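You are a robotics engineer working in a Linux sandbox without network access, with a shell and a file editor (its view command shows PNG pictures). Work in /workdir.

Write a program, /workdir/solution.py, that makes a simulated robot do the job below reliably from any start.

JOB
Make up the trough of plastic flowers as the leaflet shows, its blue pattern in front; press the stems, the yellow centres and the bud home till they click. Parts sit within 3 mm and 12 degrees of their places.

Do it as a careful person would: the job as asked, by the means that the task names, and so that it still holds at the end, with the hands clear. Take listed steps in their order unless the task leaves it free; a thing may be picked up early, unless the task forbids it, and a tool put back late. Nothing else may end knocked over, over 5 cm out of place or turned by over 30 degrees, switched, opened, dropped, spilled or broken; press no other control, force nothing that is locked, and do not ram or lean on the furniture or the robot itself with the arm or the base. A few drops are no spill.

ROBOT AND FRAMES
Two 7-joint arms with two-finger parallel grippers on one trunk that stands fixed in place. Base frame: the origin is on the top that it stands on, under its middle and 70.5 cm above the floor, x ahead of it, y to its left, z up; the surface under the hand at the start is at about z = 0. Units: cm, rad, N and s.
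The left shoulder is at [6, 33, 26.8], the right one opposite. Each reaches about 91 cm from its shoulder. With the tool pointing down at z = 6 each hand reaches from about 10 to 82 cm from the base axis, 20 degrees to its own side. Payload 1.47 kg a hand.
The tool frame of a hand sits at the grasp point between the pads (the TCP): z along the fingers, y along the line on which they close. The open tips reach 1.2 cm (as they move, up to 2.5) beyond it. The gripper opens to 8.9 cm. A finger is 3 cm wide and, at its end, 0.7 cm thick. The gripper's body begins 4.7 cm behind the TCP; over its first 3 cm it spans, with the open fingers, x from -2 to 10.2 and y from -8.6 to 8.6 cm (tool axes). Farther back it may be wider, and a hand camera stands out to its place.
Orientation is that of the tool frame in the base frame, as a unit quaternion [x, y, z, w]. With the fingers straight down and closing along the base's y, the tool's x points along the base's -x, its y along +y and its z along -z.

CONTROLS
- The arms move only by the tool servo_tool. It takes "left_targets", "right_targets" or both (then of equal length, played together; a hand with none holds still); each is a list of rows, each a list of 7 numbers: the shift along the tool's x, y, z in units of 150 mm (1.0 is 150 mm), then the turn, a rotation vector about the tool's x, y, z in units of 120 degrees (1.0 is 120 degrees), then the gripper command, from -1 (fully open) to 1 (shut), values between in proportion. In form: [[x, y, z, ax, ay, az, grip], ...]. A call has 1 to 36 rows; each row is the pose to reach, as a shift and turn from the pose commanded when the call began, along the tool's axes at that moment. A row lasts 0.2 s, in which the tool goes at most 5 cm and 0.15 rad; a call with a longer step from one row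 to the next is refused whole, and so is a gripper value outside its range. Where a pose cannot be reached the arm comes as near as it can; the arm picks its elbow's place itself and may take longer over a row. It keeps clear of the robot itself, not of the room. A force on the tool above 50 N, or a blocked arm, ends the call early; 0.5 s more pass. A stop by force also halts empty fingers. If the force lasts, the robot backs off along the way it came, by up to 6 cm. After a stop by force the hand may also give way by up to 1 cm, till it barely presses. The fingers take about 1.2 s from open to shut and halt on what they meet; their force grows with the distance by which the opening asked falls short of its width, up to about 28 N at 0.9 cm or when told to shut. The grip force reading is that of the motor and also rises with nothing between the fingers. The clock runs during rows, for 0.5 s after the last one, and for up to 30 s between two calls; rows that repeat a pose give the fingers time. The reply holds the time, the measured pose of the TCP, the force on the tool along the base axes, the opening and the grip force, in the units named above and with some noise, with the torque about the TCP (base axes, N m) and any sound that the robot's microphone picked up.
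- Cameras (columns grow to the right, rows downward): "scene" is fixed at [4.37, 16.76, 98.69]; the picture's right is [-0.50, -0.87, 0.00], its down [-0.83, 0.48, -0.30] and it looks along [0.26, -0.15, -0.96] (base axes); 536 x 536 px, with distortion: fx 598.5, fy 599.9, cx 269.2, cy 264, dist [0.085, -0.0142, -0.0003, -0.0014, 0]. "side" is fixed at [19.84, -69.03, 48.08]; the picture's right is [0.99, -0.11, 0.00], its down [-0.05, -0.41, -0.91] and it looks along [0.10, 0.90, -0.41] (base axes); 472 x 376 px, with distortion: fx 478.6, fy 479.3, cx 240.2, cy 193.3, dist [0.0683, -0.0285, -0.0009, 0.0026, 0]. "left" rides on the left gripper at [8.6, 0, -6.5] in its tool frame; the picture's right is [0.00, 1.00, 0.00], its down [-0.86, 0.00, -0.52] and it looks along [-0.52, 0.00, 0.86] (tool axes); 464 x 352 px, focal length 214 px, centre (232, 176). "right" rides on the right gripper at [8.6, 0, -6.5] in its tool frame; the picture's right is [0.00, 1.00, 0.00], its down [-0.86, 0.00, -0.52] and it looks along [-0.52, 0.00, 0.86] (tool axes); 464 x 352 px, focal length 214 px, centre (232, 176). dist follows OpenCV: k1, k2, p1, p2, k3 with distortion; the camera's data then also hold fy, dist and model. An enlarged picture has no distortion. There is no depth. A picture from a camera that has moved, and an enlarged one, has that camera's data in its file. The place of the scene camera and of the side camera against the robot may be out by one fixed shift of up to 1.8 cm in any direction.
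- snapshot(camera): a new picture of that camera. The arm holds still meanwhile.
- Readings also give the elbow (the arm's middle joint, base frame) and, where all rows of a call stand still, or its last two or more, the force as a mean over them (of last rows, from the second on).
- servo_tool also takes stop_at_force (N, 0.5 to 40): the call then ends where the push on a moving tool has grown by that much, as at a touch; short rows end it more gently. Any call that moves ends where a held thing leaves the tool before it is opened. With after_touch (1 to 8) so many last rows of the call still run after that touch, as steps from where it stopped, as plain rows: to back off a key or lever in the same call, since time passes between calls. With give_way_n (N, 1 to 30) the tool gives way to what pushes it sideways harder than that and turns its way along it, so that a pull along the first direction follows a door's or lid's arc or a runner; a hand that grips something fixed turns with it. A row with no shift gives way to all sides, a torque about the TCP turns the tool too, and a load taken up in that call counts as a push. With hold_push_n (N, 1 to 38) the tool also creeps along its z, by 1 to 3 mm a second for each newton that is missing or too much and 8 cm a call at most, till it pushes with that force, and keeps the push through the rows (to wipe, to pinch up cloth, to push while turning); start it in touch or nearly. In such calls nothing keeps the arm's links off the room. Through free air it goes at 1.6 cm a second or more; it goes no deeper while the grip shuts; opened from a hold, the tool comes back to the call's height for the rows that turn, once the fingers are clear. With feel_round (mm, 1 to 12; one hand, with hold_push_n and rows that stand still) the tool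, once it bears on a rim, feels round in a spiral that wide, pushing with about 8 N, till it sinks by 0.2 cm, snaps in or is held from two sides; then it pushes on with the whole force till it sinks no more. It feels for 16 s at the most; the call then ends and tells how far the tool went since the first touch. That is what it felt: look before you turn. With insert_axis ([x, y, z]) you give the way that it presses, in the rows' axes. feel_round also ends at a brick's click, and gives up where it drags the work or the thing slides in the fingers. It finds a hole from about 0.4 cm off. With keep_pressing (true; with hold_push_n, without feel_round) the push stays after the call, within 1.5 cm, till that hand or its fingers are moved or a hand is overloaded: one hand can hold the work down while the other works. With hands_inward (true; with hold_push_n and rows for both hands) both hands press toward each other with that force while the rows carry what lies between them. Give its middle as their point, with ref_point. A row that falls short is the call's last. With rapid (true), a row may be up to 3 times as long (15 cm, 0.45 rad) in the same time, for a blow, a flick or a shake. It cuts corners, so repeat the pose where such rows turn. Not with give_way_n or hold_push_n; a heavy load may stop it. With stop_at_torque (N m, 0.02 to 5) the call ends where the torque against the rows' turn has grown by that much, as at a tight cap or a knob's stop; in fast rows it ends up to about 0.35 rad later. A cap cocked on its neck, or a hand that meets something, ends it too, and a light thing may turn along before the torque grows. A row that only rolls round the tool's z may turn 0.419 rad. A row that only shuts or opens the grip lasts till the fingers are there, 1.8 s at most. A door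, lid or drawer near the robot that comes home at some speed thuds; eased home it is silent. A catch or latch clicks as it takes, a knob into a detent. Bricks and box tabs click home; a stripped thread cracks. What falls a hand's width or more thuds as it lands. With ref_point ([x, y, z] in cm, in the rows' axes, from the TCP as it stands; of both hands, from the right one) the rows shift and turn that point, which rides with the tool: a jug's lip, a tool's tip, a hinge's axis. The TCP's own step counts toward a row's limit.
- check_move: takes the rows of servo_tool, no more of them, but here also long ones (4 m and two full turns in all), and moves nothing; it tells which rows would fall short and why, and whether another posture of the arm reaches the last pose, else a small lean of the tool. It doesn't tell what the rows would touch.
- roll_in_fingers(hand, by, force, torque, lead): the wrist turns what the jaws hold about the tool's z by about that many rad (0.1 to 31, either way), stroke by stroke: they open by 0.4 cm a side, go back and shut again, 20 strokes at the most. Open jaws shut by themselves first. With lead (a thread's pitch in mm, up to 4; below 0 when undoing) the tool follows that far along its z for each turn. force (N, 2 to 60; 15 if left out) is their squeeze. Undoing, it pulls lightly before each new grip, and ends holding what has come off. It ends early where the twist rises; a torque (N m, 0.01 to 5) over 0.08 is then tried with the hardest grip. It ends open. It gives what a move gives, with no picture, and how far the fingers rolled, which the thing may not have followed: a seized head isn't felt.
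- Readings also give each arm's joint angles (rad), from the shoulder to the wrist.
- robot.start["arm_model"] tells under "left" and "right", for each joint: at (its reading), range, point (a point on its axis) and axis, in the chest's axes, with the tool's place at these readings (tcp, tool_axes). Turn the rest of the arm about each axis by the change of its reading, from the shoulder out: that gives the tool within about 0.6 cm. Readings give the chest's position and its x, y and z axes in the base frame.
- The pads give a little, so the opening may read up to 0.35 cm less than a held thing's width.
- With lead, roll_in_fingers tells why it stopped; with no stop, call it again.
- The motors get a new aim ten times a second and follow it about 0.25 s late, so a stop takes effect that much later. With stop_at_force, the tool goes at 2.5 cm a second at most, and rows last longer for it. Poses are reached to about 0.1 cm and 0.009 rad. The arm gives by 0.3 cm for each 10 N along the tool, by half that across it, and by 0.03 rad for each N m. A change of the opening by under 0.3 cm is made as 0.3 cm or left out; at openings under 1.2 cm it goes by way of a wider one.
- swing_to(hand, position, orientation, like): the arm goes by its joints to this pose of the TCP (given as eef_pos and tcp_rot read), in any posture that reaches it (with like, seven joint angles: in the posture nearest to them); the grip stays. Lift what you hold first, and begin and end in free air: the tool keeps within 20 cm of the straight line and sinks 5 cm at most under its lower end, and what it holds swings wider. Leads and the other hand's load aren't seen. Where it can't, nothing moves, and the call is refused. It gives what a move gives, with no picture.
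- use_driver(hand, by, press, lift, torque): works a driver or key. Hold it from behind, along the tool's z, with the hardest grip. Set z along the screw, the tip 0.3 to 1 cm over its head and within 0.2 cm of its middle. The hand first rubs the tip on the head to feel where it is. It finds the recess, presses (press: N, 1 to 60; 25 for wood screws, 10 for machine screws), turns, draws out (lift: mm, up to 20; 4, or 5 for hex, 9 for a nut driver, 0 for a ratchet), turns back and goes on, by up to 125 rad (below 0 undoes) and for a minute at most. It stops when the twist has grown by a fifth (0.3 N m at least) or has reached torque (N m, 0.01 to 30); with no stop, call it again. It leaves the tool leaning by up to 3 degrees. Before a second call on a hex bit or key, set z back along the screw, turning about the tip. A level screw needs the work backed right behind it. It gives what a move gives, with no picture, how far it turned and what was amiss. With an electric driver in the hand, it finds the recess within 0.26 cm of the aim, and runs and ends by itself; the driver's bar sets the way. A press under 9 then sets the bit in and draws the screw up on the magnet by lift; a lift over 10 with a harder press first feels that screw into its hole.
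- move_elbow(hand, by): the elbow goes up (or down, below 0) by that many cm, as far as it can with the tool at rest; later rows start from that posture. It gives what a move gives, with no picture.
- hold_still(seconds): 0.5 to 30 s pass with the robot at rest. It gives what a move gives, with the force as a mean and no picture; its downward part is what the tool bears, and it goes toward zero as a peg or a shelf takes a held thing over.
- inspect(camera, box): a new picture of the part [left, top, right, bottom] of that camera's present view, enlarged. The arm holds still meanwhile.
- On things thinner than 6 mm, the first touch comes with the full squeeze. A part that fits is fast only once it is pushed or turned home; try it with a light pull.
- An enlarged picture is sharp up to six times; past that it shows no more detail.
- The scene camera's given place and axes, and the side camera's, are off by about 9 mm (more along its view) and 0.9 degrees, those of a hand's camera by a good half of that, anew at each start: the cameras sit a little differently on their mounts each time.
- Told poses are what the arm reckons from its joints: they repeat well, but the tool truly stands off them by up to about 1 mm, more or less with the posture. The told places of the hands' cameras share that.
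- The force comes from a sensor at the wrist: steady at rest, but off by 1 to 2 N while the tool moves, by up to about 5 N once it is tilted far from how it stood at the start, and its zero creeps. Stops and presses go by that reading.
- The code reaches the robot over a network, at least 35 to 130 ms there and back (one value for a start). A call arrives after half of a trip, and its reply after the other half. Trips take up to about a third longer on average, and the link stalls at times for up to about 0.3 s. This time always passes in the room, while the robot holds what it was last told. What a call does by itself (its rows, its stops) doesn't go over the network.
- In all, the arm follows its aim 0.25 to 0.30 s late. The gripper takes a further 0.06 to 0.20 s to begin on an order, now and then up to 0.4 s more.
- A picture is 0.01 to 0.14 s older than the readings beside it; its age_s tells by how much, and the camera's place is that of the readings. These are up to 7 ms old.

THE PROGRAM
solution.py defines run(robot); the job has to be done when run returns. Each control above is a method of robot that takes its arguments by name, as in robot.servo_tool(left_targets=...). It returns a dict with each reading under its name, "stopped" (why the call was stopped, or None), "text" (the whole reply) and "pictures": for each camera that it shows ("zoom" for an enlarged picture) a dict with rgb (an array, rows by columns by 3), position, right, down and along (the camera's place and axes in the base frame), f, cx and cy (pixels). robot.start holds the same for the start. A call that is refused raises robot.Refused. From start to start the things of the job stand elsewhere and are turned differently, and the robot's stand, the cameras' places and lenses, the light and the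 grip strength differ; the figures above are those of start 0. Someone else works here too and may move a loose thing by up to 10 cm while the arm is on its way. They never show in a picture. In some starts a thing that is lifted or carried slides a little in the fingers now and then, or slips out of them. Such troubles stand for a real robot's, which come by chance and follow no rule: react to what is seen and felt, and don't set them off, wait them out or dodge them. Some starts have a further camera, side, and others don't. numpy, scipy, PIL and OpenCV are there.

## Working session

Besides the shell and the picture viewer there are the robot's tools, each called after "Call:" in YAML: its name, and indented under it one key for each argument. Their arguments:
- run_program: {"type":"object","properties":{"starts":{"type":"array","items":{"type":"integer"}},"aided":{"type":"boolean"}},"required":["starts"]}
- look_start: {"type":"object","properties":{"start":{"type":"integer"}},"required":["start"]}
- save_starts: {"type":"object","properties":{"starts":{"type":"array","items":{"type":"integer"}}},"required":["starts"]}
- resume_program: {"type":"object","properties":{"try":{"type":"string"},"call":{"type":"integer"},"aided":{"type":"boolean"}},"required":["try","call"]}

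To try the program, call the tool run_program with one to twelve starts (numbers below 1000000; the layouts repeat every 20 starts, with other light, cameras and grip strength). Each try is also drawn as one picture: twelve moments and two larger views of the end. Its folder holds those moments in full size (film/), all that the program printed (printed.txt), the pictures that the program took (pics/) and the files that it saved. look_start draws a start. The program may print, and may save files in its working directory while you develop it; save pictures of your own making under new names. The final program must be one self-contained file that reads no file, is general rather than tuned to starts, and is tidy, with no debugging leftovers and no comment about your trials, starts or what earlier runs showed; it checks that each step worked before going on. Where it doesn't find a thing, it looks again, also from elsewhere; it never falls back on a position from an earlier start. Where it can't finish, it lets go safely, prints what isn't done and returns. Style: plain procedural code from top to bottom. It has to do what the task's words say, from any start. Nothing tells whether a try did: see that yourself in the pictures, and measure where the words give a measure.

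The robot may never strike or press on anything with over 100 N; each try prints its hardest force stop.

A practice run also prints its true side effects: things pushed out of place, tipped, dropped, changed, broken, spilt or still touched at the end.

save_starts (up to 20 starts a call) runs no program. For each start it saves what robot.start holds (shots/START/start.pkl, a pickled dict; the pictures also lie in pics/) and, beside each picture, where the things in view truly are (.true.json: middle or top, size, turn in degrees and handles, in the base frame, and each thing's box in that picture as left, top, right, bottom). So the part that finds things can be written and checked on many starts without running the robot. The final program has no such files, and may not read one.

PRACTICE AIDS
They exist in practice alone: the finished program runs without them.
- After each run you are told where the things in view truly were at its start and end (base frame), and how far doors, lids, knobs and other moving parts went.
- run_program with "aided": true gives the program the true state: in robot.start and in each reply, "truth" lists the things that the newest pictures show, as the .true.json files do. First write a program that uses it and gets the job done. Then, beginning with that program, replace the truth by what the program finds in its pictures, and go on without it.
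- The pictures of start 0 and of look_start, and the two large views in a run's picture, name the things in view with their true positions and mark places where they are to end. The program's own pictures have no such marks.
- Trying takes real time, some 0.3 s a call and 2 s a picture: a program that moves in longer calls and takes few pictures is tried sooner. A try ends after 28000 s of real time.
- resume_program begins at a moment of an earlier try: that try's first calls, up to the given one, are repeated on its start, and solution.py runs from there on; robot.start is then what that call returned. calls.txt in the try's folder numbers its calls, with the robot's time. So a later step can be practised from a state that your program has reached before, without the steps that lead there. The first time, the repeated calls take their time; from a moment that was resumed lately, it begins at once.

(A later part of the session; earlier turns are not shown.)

```bash
cd /workdir; cat src/30_move.py
```

```text
# ---------------------------------------------------------------- clearance

BOARD_TOP = 0.8
# A zone is the pose of its middle and its half sizes. Those of the furniture are given from
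# the bench frame, which lies on the table under the trough's place on the board.
FURNITURE = [
    (frame([2.45, 46.75, 0]) @ turned('z', -9.4), (11, 16.8, 41.5)),   # trolley
    (frame([2.45, 46.75, 41]) @ turned('z', -9.4), (12.5, 18.8, 3.5)), # room over its top, which the forearm passes
    (frame([26.75, 52.5, 0]) @ turned('z', 4), (8.8, 20.3, 110)),      # shelves
    (frame([6, -45, 0]), (17, 15.5, 7.5)),                             # mallet and box
    (frame([38.5, -53.5, 0]), (21.5, 16.5, 30)),                       # cans and bottle
    (frame([30.1, 2, 11.1]) @ turned('y', 27), (5, 21.2, 15.5))]       # leaflet
BOARD = (frame([3, 0, 0]), (14.5, 27, BOARD_TOP))
TABLE = (frame([45, 15, -5]), (55, 105, 5))
POST = (frame([0.25, 0, 0]), (8.25, 6, 110))
# The fingers are to stay out of the cups on the stems, whose petals would catch on them.
LIDS = dict(small=lathe([(0.9, 1.8), (1.3, 1.8), (1.7, 1.8)])[0][0], large=lathe([(2.6, 2.45), (3.0, 2.45)], 48)[0][0])
FREE_AIR = 1.2
STIFF = 0.1


def on_bench(zones):
    return [(NOW['bench'] @ pose, half) for pose, half in zones]


def points_of(things):
    return np.vstack([carry(thing['pose'], SHAPES[thing['kind']]['cloud']) for thing in things] + [[0, 0, -99]])


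def all_but(*things):
    """The things that stand about, less these and less what a hand holds."""
    left_out = [*things, *(ARMS[hand]['load'] for hand in HANDS)]
    return [thing for thing in THINGS if not any(thing is other for other in left_out)]


def forget(thing):
    THINGS[:] = [other for other in THINGS if other is not thing]


def surroundings(hand, things, parked=False):
    """All that this hand's arm has to keep off: zones, points of things, the robot."""
    other = HANDS[hand == 'left']
    joints = ARMS[other]['park'] if parked else joints_now(other)
    balls = hand_balls(WIDEST)[::4]
    robot = [np.c_[arm_points(other, joints)[0], ARM_BALLS[:, 3] + 1.4],
             np.c_[carry(tool_at(other, joints), balls[:, :3]), balls[:, 3] + 2.8]]
    for x, y, z in (ARMS[h]['shoulder'] for h in HANDS):
        robot.append(chain([(x, y, 0), (x, y, 4), (x, y, 8)], 7.2) + chain([(x, y, 13), (x, y, z - 6)], 6.0))
    points = np.vstack([points_of(things), *(carry(thing['pose'], LIDS[thing['kind']]) for thing in things if thing['kind'] in LIDS and 'hole' in thing)])
    return dict(zones=[(inv(pose), half) for pose, half in on_bench(FURNITURE + [BOARD] + NOW['unknown']) + [TABLE, POST]],
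                things=cKDTree(points), sketch=cKDTree(thinned(points, 0.8)), robot=np.vstack(robot), others=len(robot[0]) + len(robot[1]),
                flowers=cKDTree(points_of([thing for thing in things if 'hole' in thing and thing['kind'] not in RODS])))


def room_at(points, radii, around, robot, enough=4.0):
    """Least gap between each set of balls and the surroundings, as far as it matters."""
    flat = points.reshape(-1, 3)
    reach = enough + radii.max()
    gap = around['sketch' if radii.min() > 4 else 'things'].query(flat, distance_upper_bound=reach)[0]
    robot = robot[np.linalg.norm(robot[:, :3] - np.clip(robot[:, :3], flat.min(0), flat.max(0)), axis=1) < reach + robot[:, 3]]
    gap = np.minimum(gap, (cdist(flat, robot[:, :3]) - robot[:, 3]).min(1, initial=99))
    for inward, half in around['zones']:
        beyond = np.maximum(abs(carry(inward, flat)) - half, 0)
        gap = np.minimum(gap, np.sqrt(np.einsum('ij,ij->i', beyond, beyond)))
    return np.minimum((gap.reshape(points.shape[:2]) - radii).min(1), enough)


def hand_room(poses, balls, around, enough=4.0):
    poses = np.asarray(poses)
    points = np.einsum('nij,kj->nki', poses[:, :3, :3], balls[:, :3]) + poses[:, None, :3, 3]
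    return room_at(points, balls[:, 3], around, around['robot'], enough)


def arm_room(hand, joints, around):
    """Least gap of the arm to its surroundings and to itself, for each row of joint angles."""
    points, far = arm_points(hand, joints), ARM_LINK >= 4
    robot = around['robot'] - np.outer(np.arange(len(around['robot'])) < around['others'], [0, 0, 0, 1.3])
    room = np.minimum(room_at(points[:, far], ARM_BALLS[far, 3], around, robot),
                      room_at(points[:, ~far], ARM_BALLS[~far, 3], around, robot[:around['others']]))
    origins, axes = links(hand, joints)
    ends = origins[:, 6, None] + np.einsum('nij,kj->nki', axes[:, 6], [[0, 0, -2], [0, 0, -9], [8.9, 0, -7], [-4.2, 0, -9]])
    ends, radii = np.concatenate([ends, points[:, far]], 1), np.r_[3, 4.5, 2.3, 2.6, ARM_BALLS[far, 3]]
    own = np.linalg.norm(ends[:, :, None] - points[:, None, ARM_LINK == 1], axis=3) - radii[:, None] - 7.0
    load = ARMS[hand]['load']
    if load is not None and load['kind'] in RODS:
        rod = carry(load['grasp'], np.linspace(-3, SHAPES[load['kind']]['height'], 6)[:, None] * UP)
        rod = origins[:, 6, None] + np.einsum('nij,kj->nki', axes[:, 6], rod)
        room = np.minimum(room, (np.linalg.norm(rod[:, :, None] - points[:, None], axis=3) - ARM_BALLS[:, 3] - 2).min((1, 2)))
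    return np.minimum(room, own.min((1, 2)))


def load_balls(thing, grasp):
    """Balls round a thing that is held; grasp is its pose in the tool frame."""
    cloud = thinned(SHAPES[thing['kind']]['cloud'], 0.7 + 0.8 * (thing['kind'] == 'trough'))
    return np.c_[carry(grasp, cloud), np.full(len(cloud), 0.1)]


def carried_balls(hand):
    """The hand with what it holds; a hanging stem gets room to slide down."""
    arm = ARMS[hand]
    balls = hand_balls(NOW['read'][hand + '_finger_gap'])
    if arm['load'] is None:
        return balls
    grasp = arm['load']['grasp']
    slid = [[*carry(grasp, -depth * UP), 0.5] for depth in range(1, 4 if arm['load']['kind'] in RODS and tilt(tool(hand) @ grasp) < 30 else 0)]
    return np.vstack([balls, load_balls(arm['load'], grasp), *slid])


def best_postures(hand, poses, around, first=None):
    """Postures for the first pose, best first, from which the arm can glide through all the poses; and their costs."""
    first = joints = postures(hand, poses[0], 120) if first is None else first
    usual = abs(first[:, 2]) + 0.6 * abs(first[:, 4]) + 0.15 * abs(first - joints_now(hand)).sum(1)
    cost = usual
    for k, pose in enumerate(poses):
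        if not len(first):
            break
        if k:
            joints = led(hand, joints, straight(poses[k - 1], pose, 6))[-1]
        nimble, room, slack = agility(hand, joints), arm_room(hand, joints, around), spare(joints, ARMS[hand]['range'])
        awkward = 6 * np.maximum(0.45 - slack, 0) + 6 * np.clip(-spare(joints, NATURAL), 0, 1)
        cost = np.maximum(cost, usual + awkward.sum(1) + 30 * np.maximum(0.22 - nimble, 0) + 1.5 * (4 - room))
        good = (nimble > STIFF) & (room > 0.5) & (slack.min(1) > 0.05)
        good &= np.linalg.norm(links(hand, joints)[0][:, 6] - pose[:3, 3], axis=1) < 0.6
        ranks = [n for n in np.argsort(cost) if good[n]][:80]
        first, joints, usual, cost = first[ranks], joints[ranks], usual[ranks], cost[ranks]
    return first, cost


def between(a, b):
    """Postures on the straight line from a to b, a small move of the tool apart."""
    return np.linspace(a, b, int(abs(b - a) @ [8, 8, 6, 6, 4, 4, 4] * 2.5) + 2)


def find_way(hand, goal, around, patience):
    """Postures that lead to the goal along straight, clear lines of the joints; two trees grow till they meet."""
    start, balls, chance = joints_now(hand), carried_balls(hand), NOW['chance']

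    def room(joints):
        origins, axes = links(hand, joints)
        poses = np.concatenate([axes[:, 6], origins[:, 6, :, None]], 2)
        return np.min([arm_room(hand, joints, around), hand_room(poses, balls, around), 14 * agility(hand, joints)], axis=0)

    ends = np.minimum(room(np.array([start, goal])) - 0.25, FREE_AIR)

    def clear(a, b, margin):
        for joints in (np.linspace(a, b, 7), between(a, b)):
            need = np.minimum(*(end + margin ** 2 * abs(joints - near).max(1) for end, near in zip(ends, (start, goal))))
            if (room(joints) < np.minimum(need, margin)).any():
                return False
        return True

    if clear(start, goal, 2.0):
        return [start, goal]
    trees = [[[start]], [[goal]]]
    for turn in range(patience):
        margin, side = 2.0 if turn < 250 else 1.1, turn % 2
        root = trees[side][0][0]
        if turn < 8:
            lifted = np.vstack([postures(hand, shifted(tool_at(hand, root), (5 + 3 * turn) * UP)), root])[:-1]
            aim = lifted[np.linalg.norm(lifted - root, axis=1).argmin()] if len(lifted) else root
        else:
            aim = root + (trees[1 - side][0][0] - root) * chance.uniform(0, 1, 7) ** 2 + chance.normal(0, chance.uniform(0.1, 0.7), 7)
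            aim = np.clip(aim, *(ARMS[hand]['range'] + [0.15, -0.15]).T)
        branch = min(trees[side], key=lambda way: np.linalg.norm(way[-1] - aim))
        stop = branch[-1] + (aim - branch[-1]) / max(1, np.linalg.norm(aim - branch[-1]) / chance.uniform(0.3, 1.5 + 2 * (turn < 8)))
        if not clear(branch[-1], stop, margin):
            continue
        trees[side].append([*branch, stop])
        for other in sorted(trees[1 - side], key=lambda way: np.linalg.norm(way[-1] - stop))[:3]:
            if clear(stop, other[-1], margin):
                way = [*branch, stop, *other[::-1]][::1 - 2 * side]
                short = [0]
                while short[-1] < len(way) - 1:
                    short.append(next(k for k in range(len(way) - 1, short[-1], -1) if k == short[-1] + 1 or clear(way[short[-1]], way[k], margin)))
                return [way[k] for k in short]
    return []


# ---------------------------------------------------------------- moves

def order(control, **arguments):
    """Call one of the robot's controls and keep its readings."""
    try:
        reply = getattr(NOW['robot'], control)(**arguments)
    except NOW['robot'].Refused as refusal:
        raise Trouble(f'{control} was refused: {refusal}') from None
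    if 'left_eef_pos' in reply:
        NOW['read'] = reply
    NOW['clicks'] += any(line.startswith('heard') and ('snap' in line or 'click' in line) for line in reply.get('text', '').splitlines())
    NOW['settled'] = control in ('hold_still', 'snapshot', 'inspect')
    return reply


def tool(hand):
    read = NOW['read']
    return frame(read[hand + '_eef_pos'], Rotation.from_quat(read[hand + '_tcp_rot']).as_matrix())


def joints_now(hand):
    return np.array(NOW['read'][hand + '_joint angles'], float)


def force(hand):
    return np.array(NOW['read'][hand + '_contact_force'], float)


def opening(hand):
    return NOW['read'][hand + '_finger_gap']


def gripping(hand):
    return opening(hand) > 0.35 and NOW['read'][hand + '_grasp_force'] > 2


def check_grip(hand):
    load = ARMS[hand]['load']
    if load is not None and not gripping(hand):
        ARMS[hand]['load'] = None
        forget(load)
        raise Lost(f"the {load['colour']} {load['kind']} is not in the fingers")


def rows_for(hand, steps):
    """The arguments that take the tool through these steps from its present pose."""
    grip = np.clip(1 - 2 * ARMS[hand]['gap'] / WIDEST, -1, 1)
    steps = np.array(steps)
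    turns = Rotation.from_matrix(steps[:, :3, :3]).as_rotvec(degrees=True)
    return {hand + '_targets': np.c_[steps[:, :3, 3] / 15, turns / 120, [grip] * len(steps)].tolist()}


def servo(hand, step, pace=3.0, rest=0, **options):
    """Move by a step given in the tool frame, at most pace cm a row, then rest some rows."""
    shift, turn = step[:3, 3], Rotation.from_matrix(step[:3, :3]).as_rotvec()
    count = int(np.clip(np.ceil(max(np.linalg.norm(shift) / pace, np.linalg.norm(turn) / 0.1)), 1, 36 - rest))
    steps = [nudged(np.eye(4), np.r_[shift, turn] * k / count) for k in [*range(1, count + 1), *[count] * rest]]
    return order('servo_tool', **rows_for(hand, steps), **options)


def slide(hand, by, **options):
    """Shift the tool by a vector given in the base frame."""
    return servo(hand, frame(tool(hand)[:3, :3].T @ by), **options)


def glide(hand, pose, **options):
    """Go straight to a pose nearby."""
    return servo(hand, inv(tool(hand)) @ pose, **options)


def set_gap(hand, gap):
    ARMS[hand]['gap'] = float(np.clip(gap, 0, WIDEST))
    return servo(hand, np.eye(4))


def lead_through(hand, poses):
    """Lead the tool through poses that lie close together, in as few rows as its speed allows; returns whether it got there."""
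    rows = []
    for pose, following in zip(poses, [*poses[1:], None]):
        if following is None or np.max(np.divide(apart(rows[-1] if rows else tool(hand), following), [3.5, 5.7])) > 1:
            rows.append(pose)
    for k in range(0, len(rows), 28):
        stopped = order('servo_tool', **rows_for(hand, inv(tool(hand)) @ rows[k:k + 28]))['stopped']
        check_grip(hand)
        if stopped:
            raise Trouble(f'the {hand} arm was stopped on its way')
        if np.dot(apart(tool(hand), rows[k:k + 28][-1]), [1, 0.2]) > 1:
            return False
    return True


def take_posture(hand, joints):
    """Swing the elbow round to a posture nearby; returns whether the arm stands so now."""
    pose = tool_at(hand, joints)
    order('swing_to', hand=hand, position=pose[:3, 3].tolist(), like=joints.tolist(),
          orientation=Rotation.from_matrix(pose[:3, :3]).as_quat().tolist())
    check_grip(hand)
    return np.linalg.norm(np.ptp(links(hand, [joints, joints_now(hand)])[0], axis=0), axis=1).max() < 4


def travel(hand, way, around, will_do):
    """Lead the tool along a way; returns whether it got to the end.

    The arm picks its own postures. If they will not do, it is brought back to those of the way
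    now and then; that cannot be done while its upper arm stands straight up.
    """
    legs = [between(a, b)[1:] for a, b in zip(way, way[1:])]
    while legs:
        planned = np.vstack(legs)
        poses = [tool_at(hand, joints) for joints in planned]
        own = led(hand, joints_now(hand), poses)[:, 0]
        astray = (spare(own, ARMS[hand]['range']).min(1) < 0.06) | (agility(hand, own) < np.minimum(0.7 * agility(hand, planned), 2 * STIFF))
        astray |= arm_room(hand, own, around) < np.minimum(arm_room(hand, planned, around) - 0.5, 1.5)
        if astray.any() or not will_do(own[-1]):
            astray |= (abs(own - planned).max(1) > 0.3) & (abs(planned[:, 1]) > 0.1)
        count = np.append(astray[:len(legs[0])], True).argmax()
        if not lead_through(hand, poses[:count]) or count < len(legs[0]) and not take_posture(hand, planned[count]):
            return False
        legs = [leg for leg in (legs[0][count + 1:], *legs[1:]) if len(leg)]
    return will_do(joints_now(hand)) or take_posture(hand, way[-1])


def swing(hand, goals, will_do):
    """Go through free air to the first of these postures that there is a way to, or to another that will do as well."""
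    around = surroundings(hand, all_but())
    for patience, goal in product((250, 600, 2000), goals[:32:8]):
        way = find_way(hand, goal, around, patience)
        if way and travel(hand, way, around, will_do):
            return
    raise Trouble(f'there is no free way for the {hand} arm')


def choose_parking():
    """Each arm waits to its own side; the left one turns as far from the bench as its shoulder has room for."""
    ARMS['right']['park'] = np.array([-0.4, -0.6, 0, 2.0, 0, 1.7, 0]) * ARMS['right']['signs']
    sweep = np.array([[turn, -0.2, 0, 1.3, 0, 2.0, 0] for turn in np.arange(2.85, 0.9, -0.2)]) * ARMS['left']['signs']
    ARMS['left']['park'] = sweep[np.minimum(arm_room('left', sweep, surroundings('left', [], parked=True)), 2).argmax()]


def is_parked(hand):
    return apart(tool(hand), tool_at(hand, ARMS[hand]['park']))[0] < 3


def park(hand):
    if not is_parked(hand):
        swing(hand, [ARMS[hand]['park']], lambda joints: abs(joints - ARMS[hand]['park']).max() < (0.15 if hand == 'left' else 0.6))


def in_reach(hand, poses):
    """Whether the robot says that it can glide through these poses."""
    return 'fall short' not in order('check_move', **rows_for(hand, inv(tool(hand)) @ poses))['text']


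def go_to(hand, poses, gap=None):
    """Go to the first pose, in a posture from which the arm can glide through the others; returns whether the robot agrees."""
    park(HANDS[hand == 'left'])
    around = surroundings(hand, all_but())
    if gap is not None:
        if hand_room([tool(hand)], hand_balls(gap), around)[0] < 1:
            slide(hand, 4 * UP, stop_at_force=8)
        set_gap(hand, gap)
    goals, costs = best_postures(hand, poses, around)
    if not len(goals):
        return False

    def cost(joints):
        return min([np.inf, *best_postures(hand, poses, around, joints[None])[1]])

    swing(hand, goals, lambda joints: cost(joints) < costs[0] + 1.5)
    return cost(joints_now(hand)) < np.inf and in_reach(hand, poses)


def can_glide(hand, poses, around, room=0.8):
    """Whether the hand, with what it holds, can go straight through these poses from where it is."""
    poses = [tool(hand), *poses]
    path = [pose for a, b in zip(poses, poses[1:]) for pose in straight(a, b, 1)]
    return (hand_room(path, carried_balls(hand), around, 1.5).min() >= room
            and len(best_postures(hand, poses, around, joints_now(hand)[None])[0]) > 0)
```

```bash
cd /workdir; cat src/58_places.py src/60_plan.py
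```

```text
# ---------------------------------------------------------------- the parts' places

def the_trough():
    return next(thing for thing in THINGS if thing['kind'] == 'trough')


def seated(hole=None):
    """What has been put in or over this hole, from the stem up; or over any hole."""
    return sorted((thing for thing in THINGS if 'hole' in thing and hole in (None, thing['hole'])), key=lambda thing: thing['pose'][2, 3])


def in_place(kind, hole):
    return next((thing for thing in seated(hole) if thing['kind'] == kind), None)


def loose_parts():
    return [thing for thing in all_but() if 'hole' not in thing and thing['kind'] not in TOPS]


def in_trough(thing):
    return (abs(carry(inv(the_trough()['pose']), middle_of(thing))[:2]) < np.add(TOPS['trough'][:2], 0.5)).all()


def doubt_flowers():
    """Something may have brushed the flowers: the top part of each is to be looked at again, unless it has clicked home."""
    for hole in range(len(BLOOMS)):
        for thing in seated(hole)[-1:]:
            thing['done'] = thing['home']


def seat(kind, hole):
    """The pose in which a part is to end, and how far above that it first meets its hole or pin."""
    trough = the_trough()['pose']
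    stem = trough @ frame(HOLES[hole] - FOOT_DEPTH * UP)
    if kind in RODS:
        return stem, FOOT_DEPTH
    stem = seated(hole)[0]['pose'] if seated(hole) else stem
    length = SHAPES[RODS[hole]]['height']
    height = COLLAR if kind == 'leaf' else length - PIN + STACK[kind]
    return frame(carry(stem, height * UP)) @ turned('z', heading(trough) + 60 * (kind == 'leaf')), length - height


def on_stem(kind, colour, hole, views, others, rises, spins):
    """Fit a part over this hole, starting from these heights above its seat and these turns; returns the best pose and its share."""
    goal = seat(kind, hole)[0]
    return max((fit(SHAPES[kind], colour, frame(rise * UP) @ goal @ turned('z', spin), views, others, doubt=(0.12, 0.12, 0.2, 2, 2, 15),
                    reaches=NEAR, any_edge=True) for rise, spin in product(rises, spins)), key=lambda result: result[1])


def still_to_come(lines=LEAFLET):
    """The parts of these lines that are not in the trough yet, as they will stand there."""
    return [dict(kind=kind, colour=colour, pose=seat(kind, hole)[0]) for kind, colour, hole in lines if not in_place(kind, hole)]


# ---------------------------------------------------------------- choosing a hold

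# Per kind: the height at which it is held; half the width and half the height of the patch
# that the pads are to cover there; the sides from which the hand grips it squarely; and how
# far above its seat it may be let go where the fingers have no room.
GRIPS = dict(short=(7.0, 0.5, 1.0, [0], 0), medium=(10.0, 0.5, 1.0, [0], 0), long=(13.0, 0.5, 1.0, [0], 0),
             bud=(16.7, 0.5, 0.5, [0], 1.5), leaf=(1.2, 1.25, 0.25, [0], 3.0), calyx=(1.0, 1.1, 0.25, [18, 54], 0.3),
             large=(1.9, 0.8, 0.5, [0, 30], 0.3), small=(1.55, 0.9, 0.35, [18, 54], 1.1), centre=(1.35, 0.4, 0.35, [0], 0.75))
CLICKING = RODS + ('centre',)
IN_THE_CLEAR = 1.5
AIMING = 5.0   # from this height over its hole a stem is aimed
LET_GO = 0.45
HARDEST_PUSH = 37


def centred(kind, grasp):
    """The part's pose in the tool frame once the pads have shut on it, and its width between them."""
    cloud = carry(grasp, SHAPES[kind]['cloud'])
    between = cloud[(abs(cloud[:, 0]) < 1.5) & (abs(cloud[:, 2] - 0.45) < 2), 1]
    if not len(between):
        raise Trouble(f'the {kind} is not between the fingers')
    return shifted(grasp, [0, -(between.max() + between.min()) / 2, 0]), np.ptp(between)


def hand_attitudes(kind, rough):
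    """Spin, lean and roll of the hand against the part, and their cost. Rough ones only serve to shift a part."""
    square = GRIPS[kind][3]
    if not rough:
        return [(spin, lean, 0, abs(lean) / 30) for spin, lean in product(square, range(-90, 91, 15))]
    spins = [(spin + off, abs(off) / 6) for spin in square for off in ([0] if kind in CLICKING else [0, -12, 12])]
    spins += [(-24, 4), (24, 4), (90, 6), (75, 7), (105, 7)] * (kind == 'leaf')
    leans = [*range(-180, 180, 15), -22, -8, 8, 22] if kind not in CLICKING else range(-135, 136, 15)
    end_to_end = [(0, 0, 90, 3), (0, 0, -90, 3)] * (kind == 'centre')
    return end_to_end + [(spin, lean, roll, cost + abs(roll) / 5)
                         for (spin, cost), lean, roll in product(spins, leans, [0] if kind in CLICKING else [0, -15, 15])]


@cache
def body(kind):
    return cKDTree(SHAPES[kind]['cloud'])


def hold_at(kind, grasp, play, cost):
    """As a list of one or none: the part's pose in the tool frame, its width there and the opening that goes round it."""
    grasp, width = centred(kind, grasp)
    balls = hand_balls(round(width + play, 1))
    if width + play < WIDEST and (body(kind).query(carry(inv(grasp), balls[:, :3]))[0] - balls[:, 3]).min() > 0.15:
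        return [dict(kind=kind, grasp=grasp, width=width, open=width + play, cost=cost)]
    return []


@cache
def holds(kind, rough):
    """Ways to hold a part, best first."""
    (height, wide, high), found = GRIPS[kind][:3], []
    for spin, lean, roll, cost in hand_attitudes(kind, rough):
        pose = inv(downward(spin, lean, roll)) @ frame([0, 0, -height])
        width = centred(kind, shifted(pose, 1.5 * UP))[1]
        c, s = abs(np.cos(np.radians(lean))), abs(np.sin(np.radians(lean)))
        for (size, beyond, play), side in product(((1, 0.5, 1.2), (1, 0.05, 1.2), (0.7, 0.05, 0.9), (0.35, 0.05, 0.7)), (0, 1, -1)):
            across, along = size * (wide * c + high * s), size * (wide * s + high * c) + width / 4 * abs(np.sin(np.radians(2 * roll)))
            if not side or across <= 1.2 and (lean or abs(roll) == 90):
                found += hold_at(kind, shifted(pose, [side * (1.5 - across), 0, tip_reach(width) - along - beyond]), play,
                                 cost + 8 * (1 - size) + 0.4 * abs(side) + 0.6 * (beyond < 0.1))
    return sorted(found, key=lambda hold: hold['cost'])


def pinches(thing):
    """Holds on whatever sticks up of a part that lies badly, best first. The pads have to meet it about face to face."""
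    kind, found = thing['kind'], []
    for yaw, lean, depth in product(range(0, 360, 15), (0, -20, 20, -40, 40), (1.6, 1.2, 0.9, 0.6)):
        pose = inv(downward(yaw, lean)) @ thing['pose']
        cloud = carry(pose, SHAPES[kind]['cloud'])
        tip = cloud[:, 2].min() + depth
        bit = cloud[cloud[:, 2] < tip]
        one, two = (bit[side * bit[:, 1] > (side * bit[:, 1]).max() - 0.08] for side in (1, -1))
        skew = cdist(one[:, ::2], two[:, ::2]).min() / np.ptp(bit[:, 1])
        wedge = np.ptp(cloud[cloud[:, 2] < tip + 0.3, 1]) - np.ptp(bit[:, 1])
        for side in (0, 0.9, -0.9) if skew < 0.35 and wedge < 0.2 else ():
            by = [side - (one[:, 0].mean() + two[:, 0].mean()) / 2, 0, tip_reach(np.ptp(bit[:, 1])) - tip]
            found += hold_at(kind, shifted(pose, by), 0.8, 10 * skew + 20 * wedge + 4 * (1.6 - depth) + abs(side) + abs(lean) / 30)
    yield from sorted(found, key=lambda hold: hold['cost'])


def stances(hold, poses, costs, gap, around, more=()):
    """The tool poses that go with these poses of the part and leave room for the hand and more balls; cheapest first, with their costs."""
    tools = np.array(poses) @ inv(hold['grasp'])
    keep = (tools[:, 2, 2] < 0.1) & (abs(tools[:, 2, 1]) < 0.45)
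    if not keep.any():
        return []
    shut = hand_balls(round(hold['width'] - 0.3, 1))
    room = hand_room(tools[keep], np.vstack([hand_balls(round(gap, 1)), shut[shut[:, 2] > 1.5], *more]), around, 0.8)
    costs = (costs + 3 * abs(tools[:, 2, 1]))[keep] + 5 * (0.8 - room) ** 2
    return [(costs[k], tools[keep][k]) for k in np.argsort(costs) if room[k] > 0.1]


@cache
def twin_turns(kind):
    """The turns about its bore that leave a part looking the same."""
    return np.array([turned('z', spin) for spin in range(0, 360, SHAPES[kind]['period'])])


def taking_stances(hold, pose, around):
    return stances(hold, pose @ twin_turns(hold['kind']), 0, hold['open'], around)


def seating_stances(hold, goal, around, drop):
    """Stances at which the part is in its seat, or at most drop above it. The camera must see a stem's hole on the way down."""
    found, poses, sight = [], goal @ twin_turns(hold['kind']), ()
    if hold['kind'] in RODS:
        lens, hole = LENS[:3, 3] + (FOOT_DEPTH + AIMING) * hold['grasp'][:3, 2], carry(hold['grasp'], FOOT_DEPTH * UP)
        sight = chain([lens, hole + 2.5 * unit(lens - hole)], 0.7)
    for rise in np.linspace(0, drop, 7 if drop else 1):
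        found += stances(hold, frame(rise * UP) @ poses, 3 * rise / (drop + 0.3), hold['width'] + LET_GO, around, sight)
    return sorted(found, key=lambda stance: stance[0])


def free_spots(thing):
    """A few level places with room all round, where a part can be put down and taken anew."""
    size = SHAPES[thing['kind']]['radius']
    grid = carry(NOW['bench'], level_grid((1, 0), (13, 24), 1, 0).reshape(-1, 3))
    rim = ground(grid[:, None] + (size + 1) * np.array([[1, 0, 0], [-1, 0, 0], [0, 1, 0], [0, -1, 0]]))
    grid[:, 2] = rim[:, 0]
    around = surroundings('left', all_but(thing) + still_to_come(), parked=True)
    flat = cKDTree(points_of(all_but(thing))[:-1, :2]).query(grid[:, :2])[0] - size
    overhead = room_at(grid[:, None] + 14 * UP, np.zeros(1), around, around['robot'][around['others']:], 13)
    score = np.where((np.ptp(rim, axis=1) < 0.1) & (flat > 0.5), np.minimum(flat, 4) + overhead / 2, -99)
    spots = []
    while len(spots) < 4 and score.max() > -99:
        spots.append(grid[score.argmax()])
        score[np.linalg.norm(grid - spots[-1], axis=1) < 9] = -99
    return spots


def resting_stances(hold, spots, around):
    """Stances at which the part touches down on one of the spots, as nearly upright as the hold allows."""
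    kind, form = hold['kind'], SHAPES[hold['kind']]
    hinge = unit(hold['grasp'][int(abs(hold['grasp'][1, 2]) < 0.7), :3] * [1, 1, 0])
    ways = [(frame(axes=Rotation.from_rotvec(np.radians(slope) * hinge).as_matrix()), abs(slope) / (8 if kind == 'centre' else 4))
            for slope in range(-90, 91, 15) if abs(slope) == 90 or kind not in RODS and (kind != 'centre' or abs(slope) <= 30)]
    if kind not in RODS:
        ways.append((downward(0) @ frame(axes=hold['grasp'][:3, :3]), 30))
    poses, costs = [], []
    for pose, cost in ways:
        if (pose @ inv(hold['grasp']))[2, 2] < -0.45:
            pose = pose @ frame(-form['middle'])
            pose = shifted(pose, -carry(pose, form['points'])[:, 2].min() * UP)
            poses += [frame(spot) @ turn @ pose for spot in spots for turn in twin_turns('centre')[::2]]
            costs += [cost] * (len(poses) - len(costs))
    for rise in (0, 0.3, 0.6) if poses else ():
        found = stances(hold, frame(rise * UP) @ poses, np.array(costs) + 6 * rise, hold['open'], around)
        if found:
            return found
    return []


def way_out(pose, balls, load, around, aslant):
    """Poses by which the hand gets from this one into the clear, with its load or leaving it behind; none if it cannot.

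    A loose part may be drawn out aslant, and is lifted past what is on the stems only when all else has failed.
    """
    left_behind = cKDTree(carry(pose, load[:, :3]))

    def rooms(shifts):
        poses = pose + np.array([frame(by) - np.eye(4) for by in shifts])
        past = (left_behind.query(carry(pose, balls[:, :3]) + shifts[:, None], distance_upper_bound=6)[0] - balls[:, 3]).min(1)
        own, carried = hand_room(poses, balls, around, 1.6), hand_room(poses, load, around, 1.6)
        return np.where(past > -0.05, own, -1), carried, np.min([own, carried, past], axis=0) >= IN_THE_CLEAR

    rises = np.r_[0, 0.5, 1:26]
    for count in (10, len(rises)):
        own, carried, free = rooms(rises[:count, None] * UP)
        if free.any():
            break
    if aslant and NOW['whim'] < 4:
        lifted = carry(pose, load[:, :3]) + rises[:count, None, None] * UP
        own = np.minimum(own, around['flowers'].query(lifted, distance_upper_bound=1)[0].min(1) - 0.1)
    tight, k = np.minimum.accumulate(np.r_[9, own[1:]]), free.argmax()
    best = (tight[k], [shifted(pose, rises[k] * UP)]) if k and tight[k] > 0.1 else (0.1, [])
    knees = [k for k in (1, 2, 4, 7) if aslant and tight[k] > best[0] + 0.05]
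    if not knees or best[1] and best[0] > np.clip(own[0] - 0.1, 0.1, 0.4):
        return best[1]
    slants = unit(np.array([(x, y, 1) for x, y in product((0, -0.3, 0.3, -0.7, 0.7, -1.6, 1.6), repeat=2)]))
    paths = np.array([rises[k] * UP + np.arange(15)[:, None] * slant for k in knees for slant in slants])
    limits = np.minimum(np.repeat(tight[knees], len(slants)), 0.6)
    steep = 0.1 * np.tile(slants[:, 2] - 1, len(knees))
    hopes = np.minimum(np.min(rooms(paths[:, [1, 3, 7]].reshape(-1, 3))[:2], axis=0).reshape(-1, 3).min(1), limits) + steep
    for n in np.argsort(-hopes)[:6]:
        aside, loaded, free = rooms(paths[n, 1:])
        k = free.argmax() + 1
        worst = min(limits[n], aside[:k].min(), loaded[:k].min()) + steep[n]
        if free.any() and worst > best[0]:
            best = worst, [shifted(pose, paths[n, 0]), shifted(pose, paths[n, k])]
    return best[1]


def roughly(hand, pose):
    return hand, *np.round(pose[:3, :3] * 8).astype(int).ravel(), *np.round(pose[:3, 3] / 3).astype(int)


def best_stance(hand, hold, options, around, known, limit=np.inf, aslant=False):
    """Of these stances the one that suits the arm best: its cost, and the poses from it out into the clear."""
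    best = (limit, [])
    for cost, pose in options:
        if cost + 1 >= best[0]:
            break
        key = roughly(hand, pose)
        if key not in known:
            known[key] = min([99, *best_postures(hand, [shifted(pose, 5 * UP), pose], around)[1]])
            known[key] += NOW['shunned'][key] + NOW['chance'].uniform(0, NOW['whim'])
        if cost + known[key] < min(best[0] - 0.5, 99):
            way = way_out(pose, hand_balls(round(hold['width'] + LET_GO, 1)), load_balls(hold, hold['grasp']), around, aslant)
            if way and len(best_postures(hand, [*way[::-1], pose], around)[0]):
                best = cost + known[key], [pose, *way]
            else:
                known[key] += 4 if known[key] < 12 else 99
    return best


def plan_move(thing, goal, choice, others, near=None):
    """The best hand, hold of this choice and way in by which the thing can be brought to the goal; with no goal, to a free spot."""
    arounds = {hand: surroundings(hand, others, parked=True) for hand in HANDS}
    around = dict(arounds['left'], robot=arounds['left']['robot'][arounds['left']['others']:])
    spots = free_spots(thing) if goal is None else None
    best, known = None, {}
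    limit = np.inf
    for hold in choice:
        if hold['cost'] + 4 >= limit:
            break
        takes = taking_stances(hold, thing['pose'], around)
        if near:
            takes = sorted(((cost + min(apart(pose, tool(near))[1] / 10, 4), pose) for cost, pose in takes), key=lambda stance: stance[0])
        puts = None
        for hand in HANDS:
            base = hold['cost'] + (4 if near else 1) * is_parked(hand)
            first, way = best_stance(hand, hold, takes, arounds[hand], known, limit - base - 1.5, aslant=True)
            if not way:
                continue
            if puts is None:
                puts = resting_stances(hold, spots, around) if goal is None else seating_stances(hold, goal, around, GRIPS[hold['kind']][4])
            second, put = best_stance(hand, hold, puts, arounds[hand], known, limit - base - first)
            if put:
                limit = base + first + second
                best = dict(thing=thing, cost=limit + 15 * (goal is None), hand=hand, hold=hold, way=way, put=put, direct=goal is not None)
    return best


def choose_plan(thing, goal, near=None, others=None):
    """Straight to the goal where there is one and that can be done; else to a free spot, by a pinch if need be.

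    To a free spot goes, too, a centre that lies on its side, and a part that is taken from among the flowers.
    """
    kind = thing['kind']
    direct = [(goal, holds(kind, False))] * (goal is not None)
    staged = [(None, holds(kind, rough)) for rough in (False, True)] + [(None, pinches(thing))] * (not others and kind not in RODS)
    roundabout = kind == 'centre' and tilt(thing['pose']) > 30 or kind not in RODS and in_trough(thing)
    for target, choice in staged + direct if roundabout else direct + staged:
        plan = plan_move(thing, target, choice, others or all_but(thing), near)
        if plan:
            return plan
    return None
```

```bash
cd /workdir; cat src/70_handle.py
```

```text
# ---------------------------------------------------------------- close looks

def move_things(things, old, new):
    step = new @ inv(old)
    for thing in things:
        thing['pose'] = step @ thing['pose']


def vantages(hand, points, colour, ignored):
    """Two shifts of the hand from which its camera sees the points well and from different sides."""
    start, load = tool(hand), ARMS[hand]['load']
    around, middle = surroundings(hand, all_but()), points.mean(0)
    across = unit(start[:3, 1] * [1, 1, 0])
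    shifts = np.array([a * across + b * np.cross(across, UP) + c * UP for a, b, c in product(range(-9, 10, 3), range(-12, 13, 4), (0, 3, 7))])
    shifts = shifts[hand_room([shifted(start, by) for by in shifts], carried_balls(hand), around, 1.5) > 1.2]
    things = [thing for thing in all_but(*ignored) if np.linalg.norm(middle_of(thing) - middle) < 28]
    others, twins = points_of(things), points_of([thing for thing in things if thing['colour'] == colour])
    held = np.zeros((0, 3)) if load is None else carry(start @ load['grasp'], SHAPES[load['kind']]['cloud'])
    scores, sights = [], []
    for by in shifts:
        view = view_from(hand, shifted(start, by))
        lens = eye(view)[:3, 3]
        seen = in_sight(view, points, np.vstack([others, held + by, lens + 0.4 * (twins - lens)])) & within(view, pixels(view, points)[0], 25)
        scores.append(seen.mean() - 0.012 * abs(np.linalg.norm(middle - lens) - 13) - 0.006 * np.linalg.norm(by))
        sights.append(unit(middle - lens))
    pairs = sorted(combinations(np.argsort(scores)[-60:], 2),
                   key=lambda pair: -sum(scores[k] for k in pair) - 1.2 * min(np.linalg.norm(sights[pair[0]] - sights[pair[1]]), 0.55))
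    free = cache(lambda k: can_glide(hand, [shifted(start, shifts[k])], around))
    return next(([shifts[k] for k in pair] for pair in pairs if all(map(free, pair))), [np.zeros(3)])


def look_round(hand, points, colour, ignored=(), margin=1.2, watched=None):
    """Enlarged views of the points from two sides; the hand comes back to where it was."""
    start, views = tool(hand), []
    watched = points if watched is None else watched
    for by in vantages(hand, watched[::len(watched) // 60 + 1], colour, ignored):
        if views and not can_glide(hand, [shifted(start, by)], surroundings(hand, all_but())):
            glide(hand, start, pace=2)
        glide(hand, shifted(start, by), pace=2)
        check_grip(hand)
        views.append(look(hand, points, margin))
    glide(hand, start, pace=2)
    return views


def go_over(thing):
    """Bring a hand to hang near a thing, from where its camera can look at it; returns the hand."""
    middle, choices = middle_of(thing), []
    inward = unit((NOW['bench'][:3, 3] - middle) * [1, 1, 0])
    arounds = {hand: surroundings(hand, all_but(), parked=True) for hand in HANDS}
    for hand, (aside, rise), yaw in product(HANDS, ((0, 8), (5, 8), (0, 14), (9, 12), (10, 22)), range(0, 360, 30)):
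        pose = shifted(downward(yaw), middle + aside * inward + rise * UP)
        if hand_room([pose], carried_balls(hand), arounds[hand])[0] > IN_THE_CLEAR:
            cost = min([99, *best_postures(hand, [pose], arounds[hand])[1]]) + NOW['chance'].uniform(0, NOW['whim'])
            choices.append((cost + (aside + rise) / 2 + 3 * is_parked(hand), hand, pose))
    for _, hand, pose in sorted(choices, key=lambda choice: choice[0])[:3]:
        if go_to(hand, [pose], None if ARMS[hand]['load'] else 6):
            return hand
    raise Trouble(f"no hand can get over the {thing['colour']} {thing['kind']}")


def examine(hand, thing):
    """Measure a loose part closely where it was last seen, and make sure that it is still there."""
    kind, colour, form = thing['kind'], thing['colour'], SHAPES[thing['kind']]
    points = points_of([thing])[:-1]
    points = points[points[:, 2] > ground(points) - 0.1]
    views = look_round(hand, points, colour, [thing])
    blind, others = without(views, colour, thing)
    if kind in RODS and tilt(thing['pose']) < 20:
        pose, share = fit(form, colour, thing['pose'], blind, others, doubt=(0.3, 0.3, 0.2, 2, 2, 15), reaches=(0.5, 0.3, 0.2, 0.12, 0.08))
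    elif points[:, 2].min() > BOARD_TOP + SOIL + 1:
        pose, share = fit(form, colour, thing['pose'], views, others, doubt=(0.2, 0.2, 0.2, 5, 5, 15), reaches=NEAR, any_edge=True)
    else:
        pose, share = settled(kind, colour, thing['pose'], blind, others)
        if share < 0.85 or kind == 'centre':
            pose, share = max((pose, share), identify([kind], colour, middle_of(thing), blind, others)[1:], key=lambda result: result[1])
    note('examine', thing, pose, share, blind)
    if share < 0.6:
        forget(thing)
        raise Trouble(f'the {colour} {kind} is not where it was')
    thing.update(pose=pose, examined=True)


def sits_well(hand, thing):
    """Look at a part that has been put in its place, and tell whether it is well within the leaflet's limits."""
    kind, colour, hole = thing['kind'], thing['colour'], thing['hole']
    goal, entry = seat(kind, hole)
    views, others = look_round(hand, points_of([thing])[:-1], colour, [thing]), points_of(all_but(thing))
    pose, share = on_stem(kind, colour, hole, views, others, [0], [0])
    if share < 0.8:
        other, found = on_stem(kind, colour, hole, views, others, np.arange(0, entry + 0.6, 0.5), range(0, SHAPES[kind]['period'], 15))
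        pose, share = (other, found) if found > share + 0.08 else (pose, share)
    note('examine', thing, pose, share, views)
    if share < 0.5:
        forget(thing)
        raise Lost(f'the {colour} {kind} is not in its place')
    off = inv(goal) @ pose
    note('seat', dict(thing, pose=pose), goal)
    well = abs(off[2, 3]) < 0.3 + 0.2 * (kind in CLICKING) and tilt(off) < 10 and abs(wrapped(heading(off), SHAPES[kind]['period'])) < 9
    thing['pose'] = goal if well else pose
    return well


def measure_holes(hand, hole):
    """Bring the trough's pose up to date from the rings round its empty holes, above all this one."""
    trough = the_trough()
    guess, empty = trough['pose'], [k for k in range(len(HOLES)) if not seated(k)]
    ring = level_grid(carry(guess, HOLES[hole])[:2], (1.1, 1.1), 0.55, guess[2, 3] + SOIL + 0.4).reshape(-1, 3)
    views = look_round(hand, carry(guess, HOLES[empty]), None, margin=2.8, watched=ring)
    seen = [(view, k, spot) for view in views for k, spot in ring_spots(view, guess) if k in empty]
    if hole not in [k for _, k, _ in seen]:
        raise Trouble('the hole in the trough was not found')

    def misses(x):
        pose = nudged(guess, np.r_[x[:3], 0, 0, x[3]])
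        gaps = [(pixels(view, carry(pose, HOLES[k]))[0] - spot) / view['f'] * (1500 if k == hole else 400) for view, k, spot in seen]
        return np.r_[np.ravel(gaps), x / [2, 2, 0.1, 0.02]]

    solved = least_squares(misses, np.zeros(4), loss='soft_l1')
    note('holes', trough, nudged(guess, np.r_[solved.x[:3], 0, 0, solved.x[3]]), abs(solved.fun).max(), views)
    move_things([trough, *seated()], guess, nudged(guess, np.r_[solved.x[:2], 0, 0, 0, solved.x[3]]))


def measure_pin(hand, hole):
    """Bring the pose of this hole's stem, and of what is on it, up to date from the pin at its top."""
    stem = seated(hole)[0]
    form = SHAPES[stem['kind']]
    top = frame(form['height'] * UP)
    pin = carry(stem['pose'] @ top, np.linspace(0, -2, 12)[:, None] * UP)
    views, others = without(look_round(hand, pin, 'green', [stem], margin=2.2), 'green', stem)
    pose, share = fit(form, 'green', stem['pose'], views, others, doubt=(0.3, 0.3, 0.15, 0.2, 0.2, 0.01), pivot=top,
                      reaches=(0.5, 0.3, 0.2, 0.12, 0.08))
    note('pin', stem, pose, share, views)
    if share < 0.4:
        raise Trouble('the top of the stem was not found')
    move_things(seated(hole), np.eye(4), frame(((pose - stem['pose']) @ top)[:3, 3] * [1, 1, 0]))


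def measure_grasp(hand):
    """See how the part sits in the fingers now. The grip squashes a leaf a little; any part may have slid down or swivelled."""
    check_grip(hand)
    load = ARMS[hand]['load']
    kind, colour, taken = load['kind'], load['colour'], load['taken']
    rod, down = kind in RODS, -tool(hand)[2, :3] * [1, 0, 1]
    squash = np.clip(opening(hand) / load['width'], 0.7, 1) if kind == 'leaf' else 1
    form = dict(SHAPES[kind], points=carry(inv(taken) @ frame(axes=np.diag([1, squash, 1])) @ taken, SHAPES[kind]['points']))
    pivot = inv(taken) @ frame(carry(taken, GRIPS[kind][0] * UP)) @ turned('y', np.degrees(np.arctan2(down[0], down[2])))

    def seen(guesses, doubt):
        view = look(hand, np.vstack([carry(tool(hand) @ guess, form['points']) for guess in guesses]))
        views = [in_tool(blind_to(view, [thing for thing in all_but() if thing['colour'] == colour]))]
        manner = {} if rod else dict(reaches=NEAR, stretch=0.02, any_edge=True)
        return max(((*fit(form, colour, guess, views, doubt=doubt, pivot=pivot, **manner), views) for guess in guesses), key=lambda result: result[1])

    sideways = 0.03 if kind in CLICKING else 0.1
    grasp, share, views = seen([taken], (0.03, sideways, 0.1, 0.5, 3, 3) if rod else (0.01, sideways, 0.1, 0.5, 0.3, 8))
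    note('grasp', dict(load, pose=load['grasp']), grasp, share, views, form)
    if share < (0.93 if rod else 0.85):
        slides = product(np.arange(-1.4, 6, 0.7), (0, -7, 7)) if rod else product(np.arange(0, 1.7, 0.4), (0, -15, 15, -30, 30, -50, 50))
        pose, found, views = seen([taken @ pivot @ frame(drop * UP) @ turned('y', swivel) @ inv(pivot) for drop, swivel in slides],
                                  (0.1, sideways, 0.3, 0.5, 4 if rod else 10, 8))
        note('grasp', dict(load, pose=load['grasp']), pose, found, views, form)
        if found > max(share + 0.07, 0.55 if rod else 0.75):
            grasp, share, load['taken'] = pose, found, pose
    if share < (0.25 if rod else 0.5):
        raise Trouble(f'the {colour} {kind} is not in the fingers as it should be')
    load['grasp'] = grasp if share > (0.5 if rod else 0.7) else taken


def measure_foot(hand, hole):
    """See a held stem and its hole from one place, just over it, so that the camera's errors are the same for both."""
    measure_grasp(hand)
    trough = the_trough()
    ring = carry(trough['pose'], HOLES[hole])
    view = look(hand, ring[None], 2.8)
    for k, spot in ring_spots(view, trough['pose']):
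        ray = eye(view)[:3, :3] @ np.r_[(spot - view['centre']) / view['f'], 1]
        seen = eye(view)[:3, 3] + ray * (ring[2] - eye(view)[2, 3]) / ray[2]
        if k == hole and np.linalg.norm(seen - ring) < 0.8:
            note('ring', seen - ring)
            move_things([trough, *seated()], frame(ring), frame(seen))


# ---------------------------------------------------------------- picking up and putting in place

def rise_clear(hand):
    """Go straight up till the hand and what it holds are in the clear."""
    rises = np.arange(0, 21.)
    room = hand_room([shifted(tool(hand), rise * UP) for rise in rises], carried_balls(hand), surroundings(hand, all_but()), IN_THE_CLEAR)
    rise = rises[room.argmax()]
    if rise:
        slide(hand, min(rise, 2) * UP, pace=0.5, stop_at_force=15)
    if rise > 2:
        slide(hand, (rise - 2) * UP, pace=1.0)


def hover(hand, poses, gap=None):
    """Go to the first of the poses that lead to a stance. A stance that the robot then declines is left out of later plans."""
    reached = go_to(hand, poses, gap)
    if not reached:
        NOW['shunned'][roughly(hand, poses[-1])] += 99
    return reached


def pick_up(plan, goal):
    """Take a part as planned, or as a close look at it shows to be better; returns the plan that was followed."""
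    thing, near = plan['thing'], None
    for _ in range(6):
        hand, hold, (pose, *way) = plan['hand'], plan['hold'], plan['way']
        if (hand == near and apart(tool(hand), way[-1])[1] < 35 and can_glide(hand, way[-1:], surroundings(hand, all_but()), 0.6)
                and in_reach(hand, [*way[::-1], pose])):
            break
        near = hand if hover(hand, [*way[::-1], pose], hold['open']) else None
        if near:
            examine(hand, thing)
        plan = choose_plan(thing, goal, near)
        if not plan:
            raise Trouble(f"there is no hold for the {thing['colour']} {thing['kind']}")
    else:
        raise Trouble(f"no hold for the {thing['kind']} could be settled on")
    ARMS[hand]['gap'] = hold['open']
    glide(hand, way[-1], pace=2, rest=2)
    for stop, pace in [(stop, 0.5) for stop in way[:-1]] + [(shifted(pose, min(1, way[0][2, 3] - pose[2, 3]) * UP), 0.5), (pose, 0.2)]:
        if glide(hand, stop, pace=pace, stop_at_force=5)['stopped'] and apart(tool(hand), pose)[0] > 0.25:
            NOW['shunned'][roughly(hand, pose)] += 8
            raise Trouble(f"the fingers met something on their way to the {thing['kind']}")
    if apart(tool(hand), pose)[0] > 0.4:
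        NOW['shunned'][roughly(hand, pose)] += 99
        raise Trouble(f"the {hand} hand fell short of the {thing['kind']}")
    set_gap(hand, 0 if thing['kind'] in CLICKING else hold['width'] - 0.55)
    for firm in (4, 2):
        if NOW['read'][hand + '_grasp_force'] <= firm and ARMS[hand]['gap']:
            set_gap(hand, ARMS[hand]['gap'] - 0.35)
    if in_trough(thing):
        doubt_flowers()
    grasp = centred(thing['kind'], inv(tool(hand)) @ thing['pose'])[0]
    note('grip', hand, plan, thing)
    thing.update(grasp=grasp, taken=grasp, handy=False, examined=False, width=hold['width'], open=hold['open'])
    ARMS[hand]['load'] = thing
    for stop in way:
        glide(hand, stop, pace=0.5, stop_at_force=15)
    measure_grasp(hand)
    rise_clear(hand)
    return plan


def carry_over(hand, options):
    """Bring what the hand holds to hang over the best of these stances, and return that stance."""
    load, around = ARMS[hand]['load'], surroundings(hand, all_but())
    for _ in range(4):
        way = best_stance(hand, load, options, around, {})[1]
        if not way:
            break
        poses = [shifted(way[0], rise * UP) for rise in np.arange(0, way[1][2, 3] - way[0][2, 3] + 4.1)]
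        if hover(hand, [poses[hand_room(poses, carried_balls(hand), around, IN_THE_CLEAR).argmax()], *way[::-1]]):
            return way[0]
    raise Trouble(f"the {load['kind']} cannot be brought to its place in this hold")


def let_go(hand):
    """Open as far as there is room for, up to the opening that went round the part."""
    load, around = ARMS[hand]['load'], surroundings(hand, all_but())
    gaps = np.linspace(load['open'], load['width'] + LET_GO, 4)
    load['pose'] = tool(hand) @ load['grasp']
    set_gap(hand, next((gap for gap in gaps if hand_room([tool(hand)], hand_balls(gap), around)[0] > 0.2), gaps[-1]))
    ARMS[hand]['load'] = None


def put_down(hand):
    """Put what the hand holds on a free spot, upright if the hold allows."""
    load = ARMS[hand]['load']
    kind = load['kind']
    pose = carry_over(hand, resting_stances(load, free_spots(load), surroundings(hand, all_but())))
    glide(hand, shifted(pose, UP), pace=0.5, stop_at_force=4)
    glide(hand, shifted(pose, -0.1 * UP), pace=0.1, stop_at_force=2.5)
    check_grip(hand)
    if tool(hand)[2, 3] - pose[2, 3] > 0.7:
        raise Trouble(f'something is in the way where the {kind} was to be put down')
    let_go(hand)
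    if tilt(load['pose']) < (45 if kind in CLICKING else 100):
        load['pose'] = resting(kind, frame(load['pose'][:3, 3]) @ turned('z', heading(load['pose'])))
    note('down', hand, load)
    rise_clear(hand)


def thread(hand, final, entry, pokes):
    """Lower the held part over its pin or into its hole, which it meets at the height entry above the final pose.

    Where it catches, it is lifted a little and tried again slightly aside. Returns whether it is so far on that it finds its own way.
    """
    kind, along = ARMS[hand]['load']['kind'], unit(np.cross(final[:3, 1], UP))
    height, well_on = entry + 0.5, entry - (PIN + 0.9 if kind == 'leaf' else 1.0)
    for a, b in pokes:
        aim = shifted(final, (0.14 if height > entry else 0.07) * (a * along + b * np.cross(along, UP)))
        glide(hand, shifted(aim, height * UP), pace=0.5, stop_at_force=5, rest=2)
        for depth, pace, push in ((max(height - 1.3, 0), 0.1, 4.5 if kind in CLICKING else 3), (0, 0.25, 7 if kind in CLICKING else 3)):
            if tool(hand)[2, 3] - final[2, 3] > depth + 0.1 and glide(hand, shifted(aim, depth * UP), pace=pace, stop_at_force=push)['stopped']:
                break
        left = tool(hand)[2, 3] - final[2, 3]
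        note('thread', hand, (a, b), left, entry, aim)
        if left < np.clip(entry - 0.4, 0.15, 0.35) or (left if kind in RODS else max(left, height - 0.5)) < well_on or not gripping(hand):
            return True
        height = left + 0.5
        slide(hand, 0.5 * UP)
    return False


def push_home(hand):
    """Push straight down in short steps, against the arm's sideways give, till there is a click; returns whether there was."""
    start, before, clicks = tool(hand), force(hand)[2], NOW['clicks']
    for steps in range(16):
        if NOW['clicks'] > clicks or force(hand)[2] - before > HARDEST_PUSH or start[2, 3] - tool(hand)[2, 3] > 1.0:
            break
        slide(hand, (start - tool(hand))[:3, 3] * [0.8, 0.8, 0] - 0.28 * UP)
    note('push', hand, start, before, steps, NOW['clicks'] > clicks)
    for _ in range(3):
        if force(hand)[2] - before > 4:
            slide(hand, (start - tool(hand))[:3, 3] * [1, 1, 0] + 0.055 * (force(hand)[2] - before) * UP)
    return NOW['clicks'] > clicks


def press(thing):
    """Press a stem, a centre or the bud with the shut finger tips till it clicks, or has thrice not given way any further."""
    head = frame(-SHAPES['centre']['height'] * UP)
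    top = frame(carry(thing['pose'], SHAPES[thing['kind']]['height'] * UP)) @ head
    hold = dict(kind='centre', grasp=frame(tip_reach(0) * UP) @ inv(downward(0)) @ head, width=0.3, open=0.3)
    plans = []
    for hand in HANDS:
        around = surroundings(hand, all_but(thing), parked=True)
        cost, way = best_stance(hand, hold, taking_stances(hold, top, around), around, {})
        plans.append((cost + 4 * is_parked(hand), hand, way))
    _, hand, way = min(plans, key=lambda plan: plan[0])
    if not way:
        raise Trouble(f"no hand can get on top of the {thing['kind']}")
    pose = way[0]
    if not hover(hand, [shifted(pose, 3 * UP), pose], 0):
        raise Trouble(f"the {hand} hand cannot get on top of the {thing['kind']}")
    for rise, pace in ((0.9, 0.5), (-1.0, 0.15)):
        if glide(hand, shifted(pose, rise * UP), pace=pace, stop_at_force=3)['stopped']:
            break
    touch = tool(hand)[2, 3] - pose[2, 3]
    note('touch', round(touch, 2), force(hand))
    if -0.6 < touch < (FOOT_DEPTH if thing['kind'] in RODS else 0.6):
        thing['presses'] += touch < 0.3
        thing['home'] = push_home(hand) or thing['presses'] > 2
    slide(hand, 4 * UP, pace=1.0)
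    if touch <= -0.6:
        forget(thing)
        raise Lost(f"the {thing['kind']} is not in its place")
    if not thing['home']:
        raise Trouble(f"the {thing['kind']} has not clicked home")
    thing['pose'] = seat(thing['kind'], thing['hole'])[0]
```

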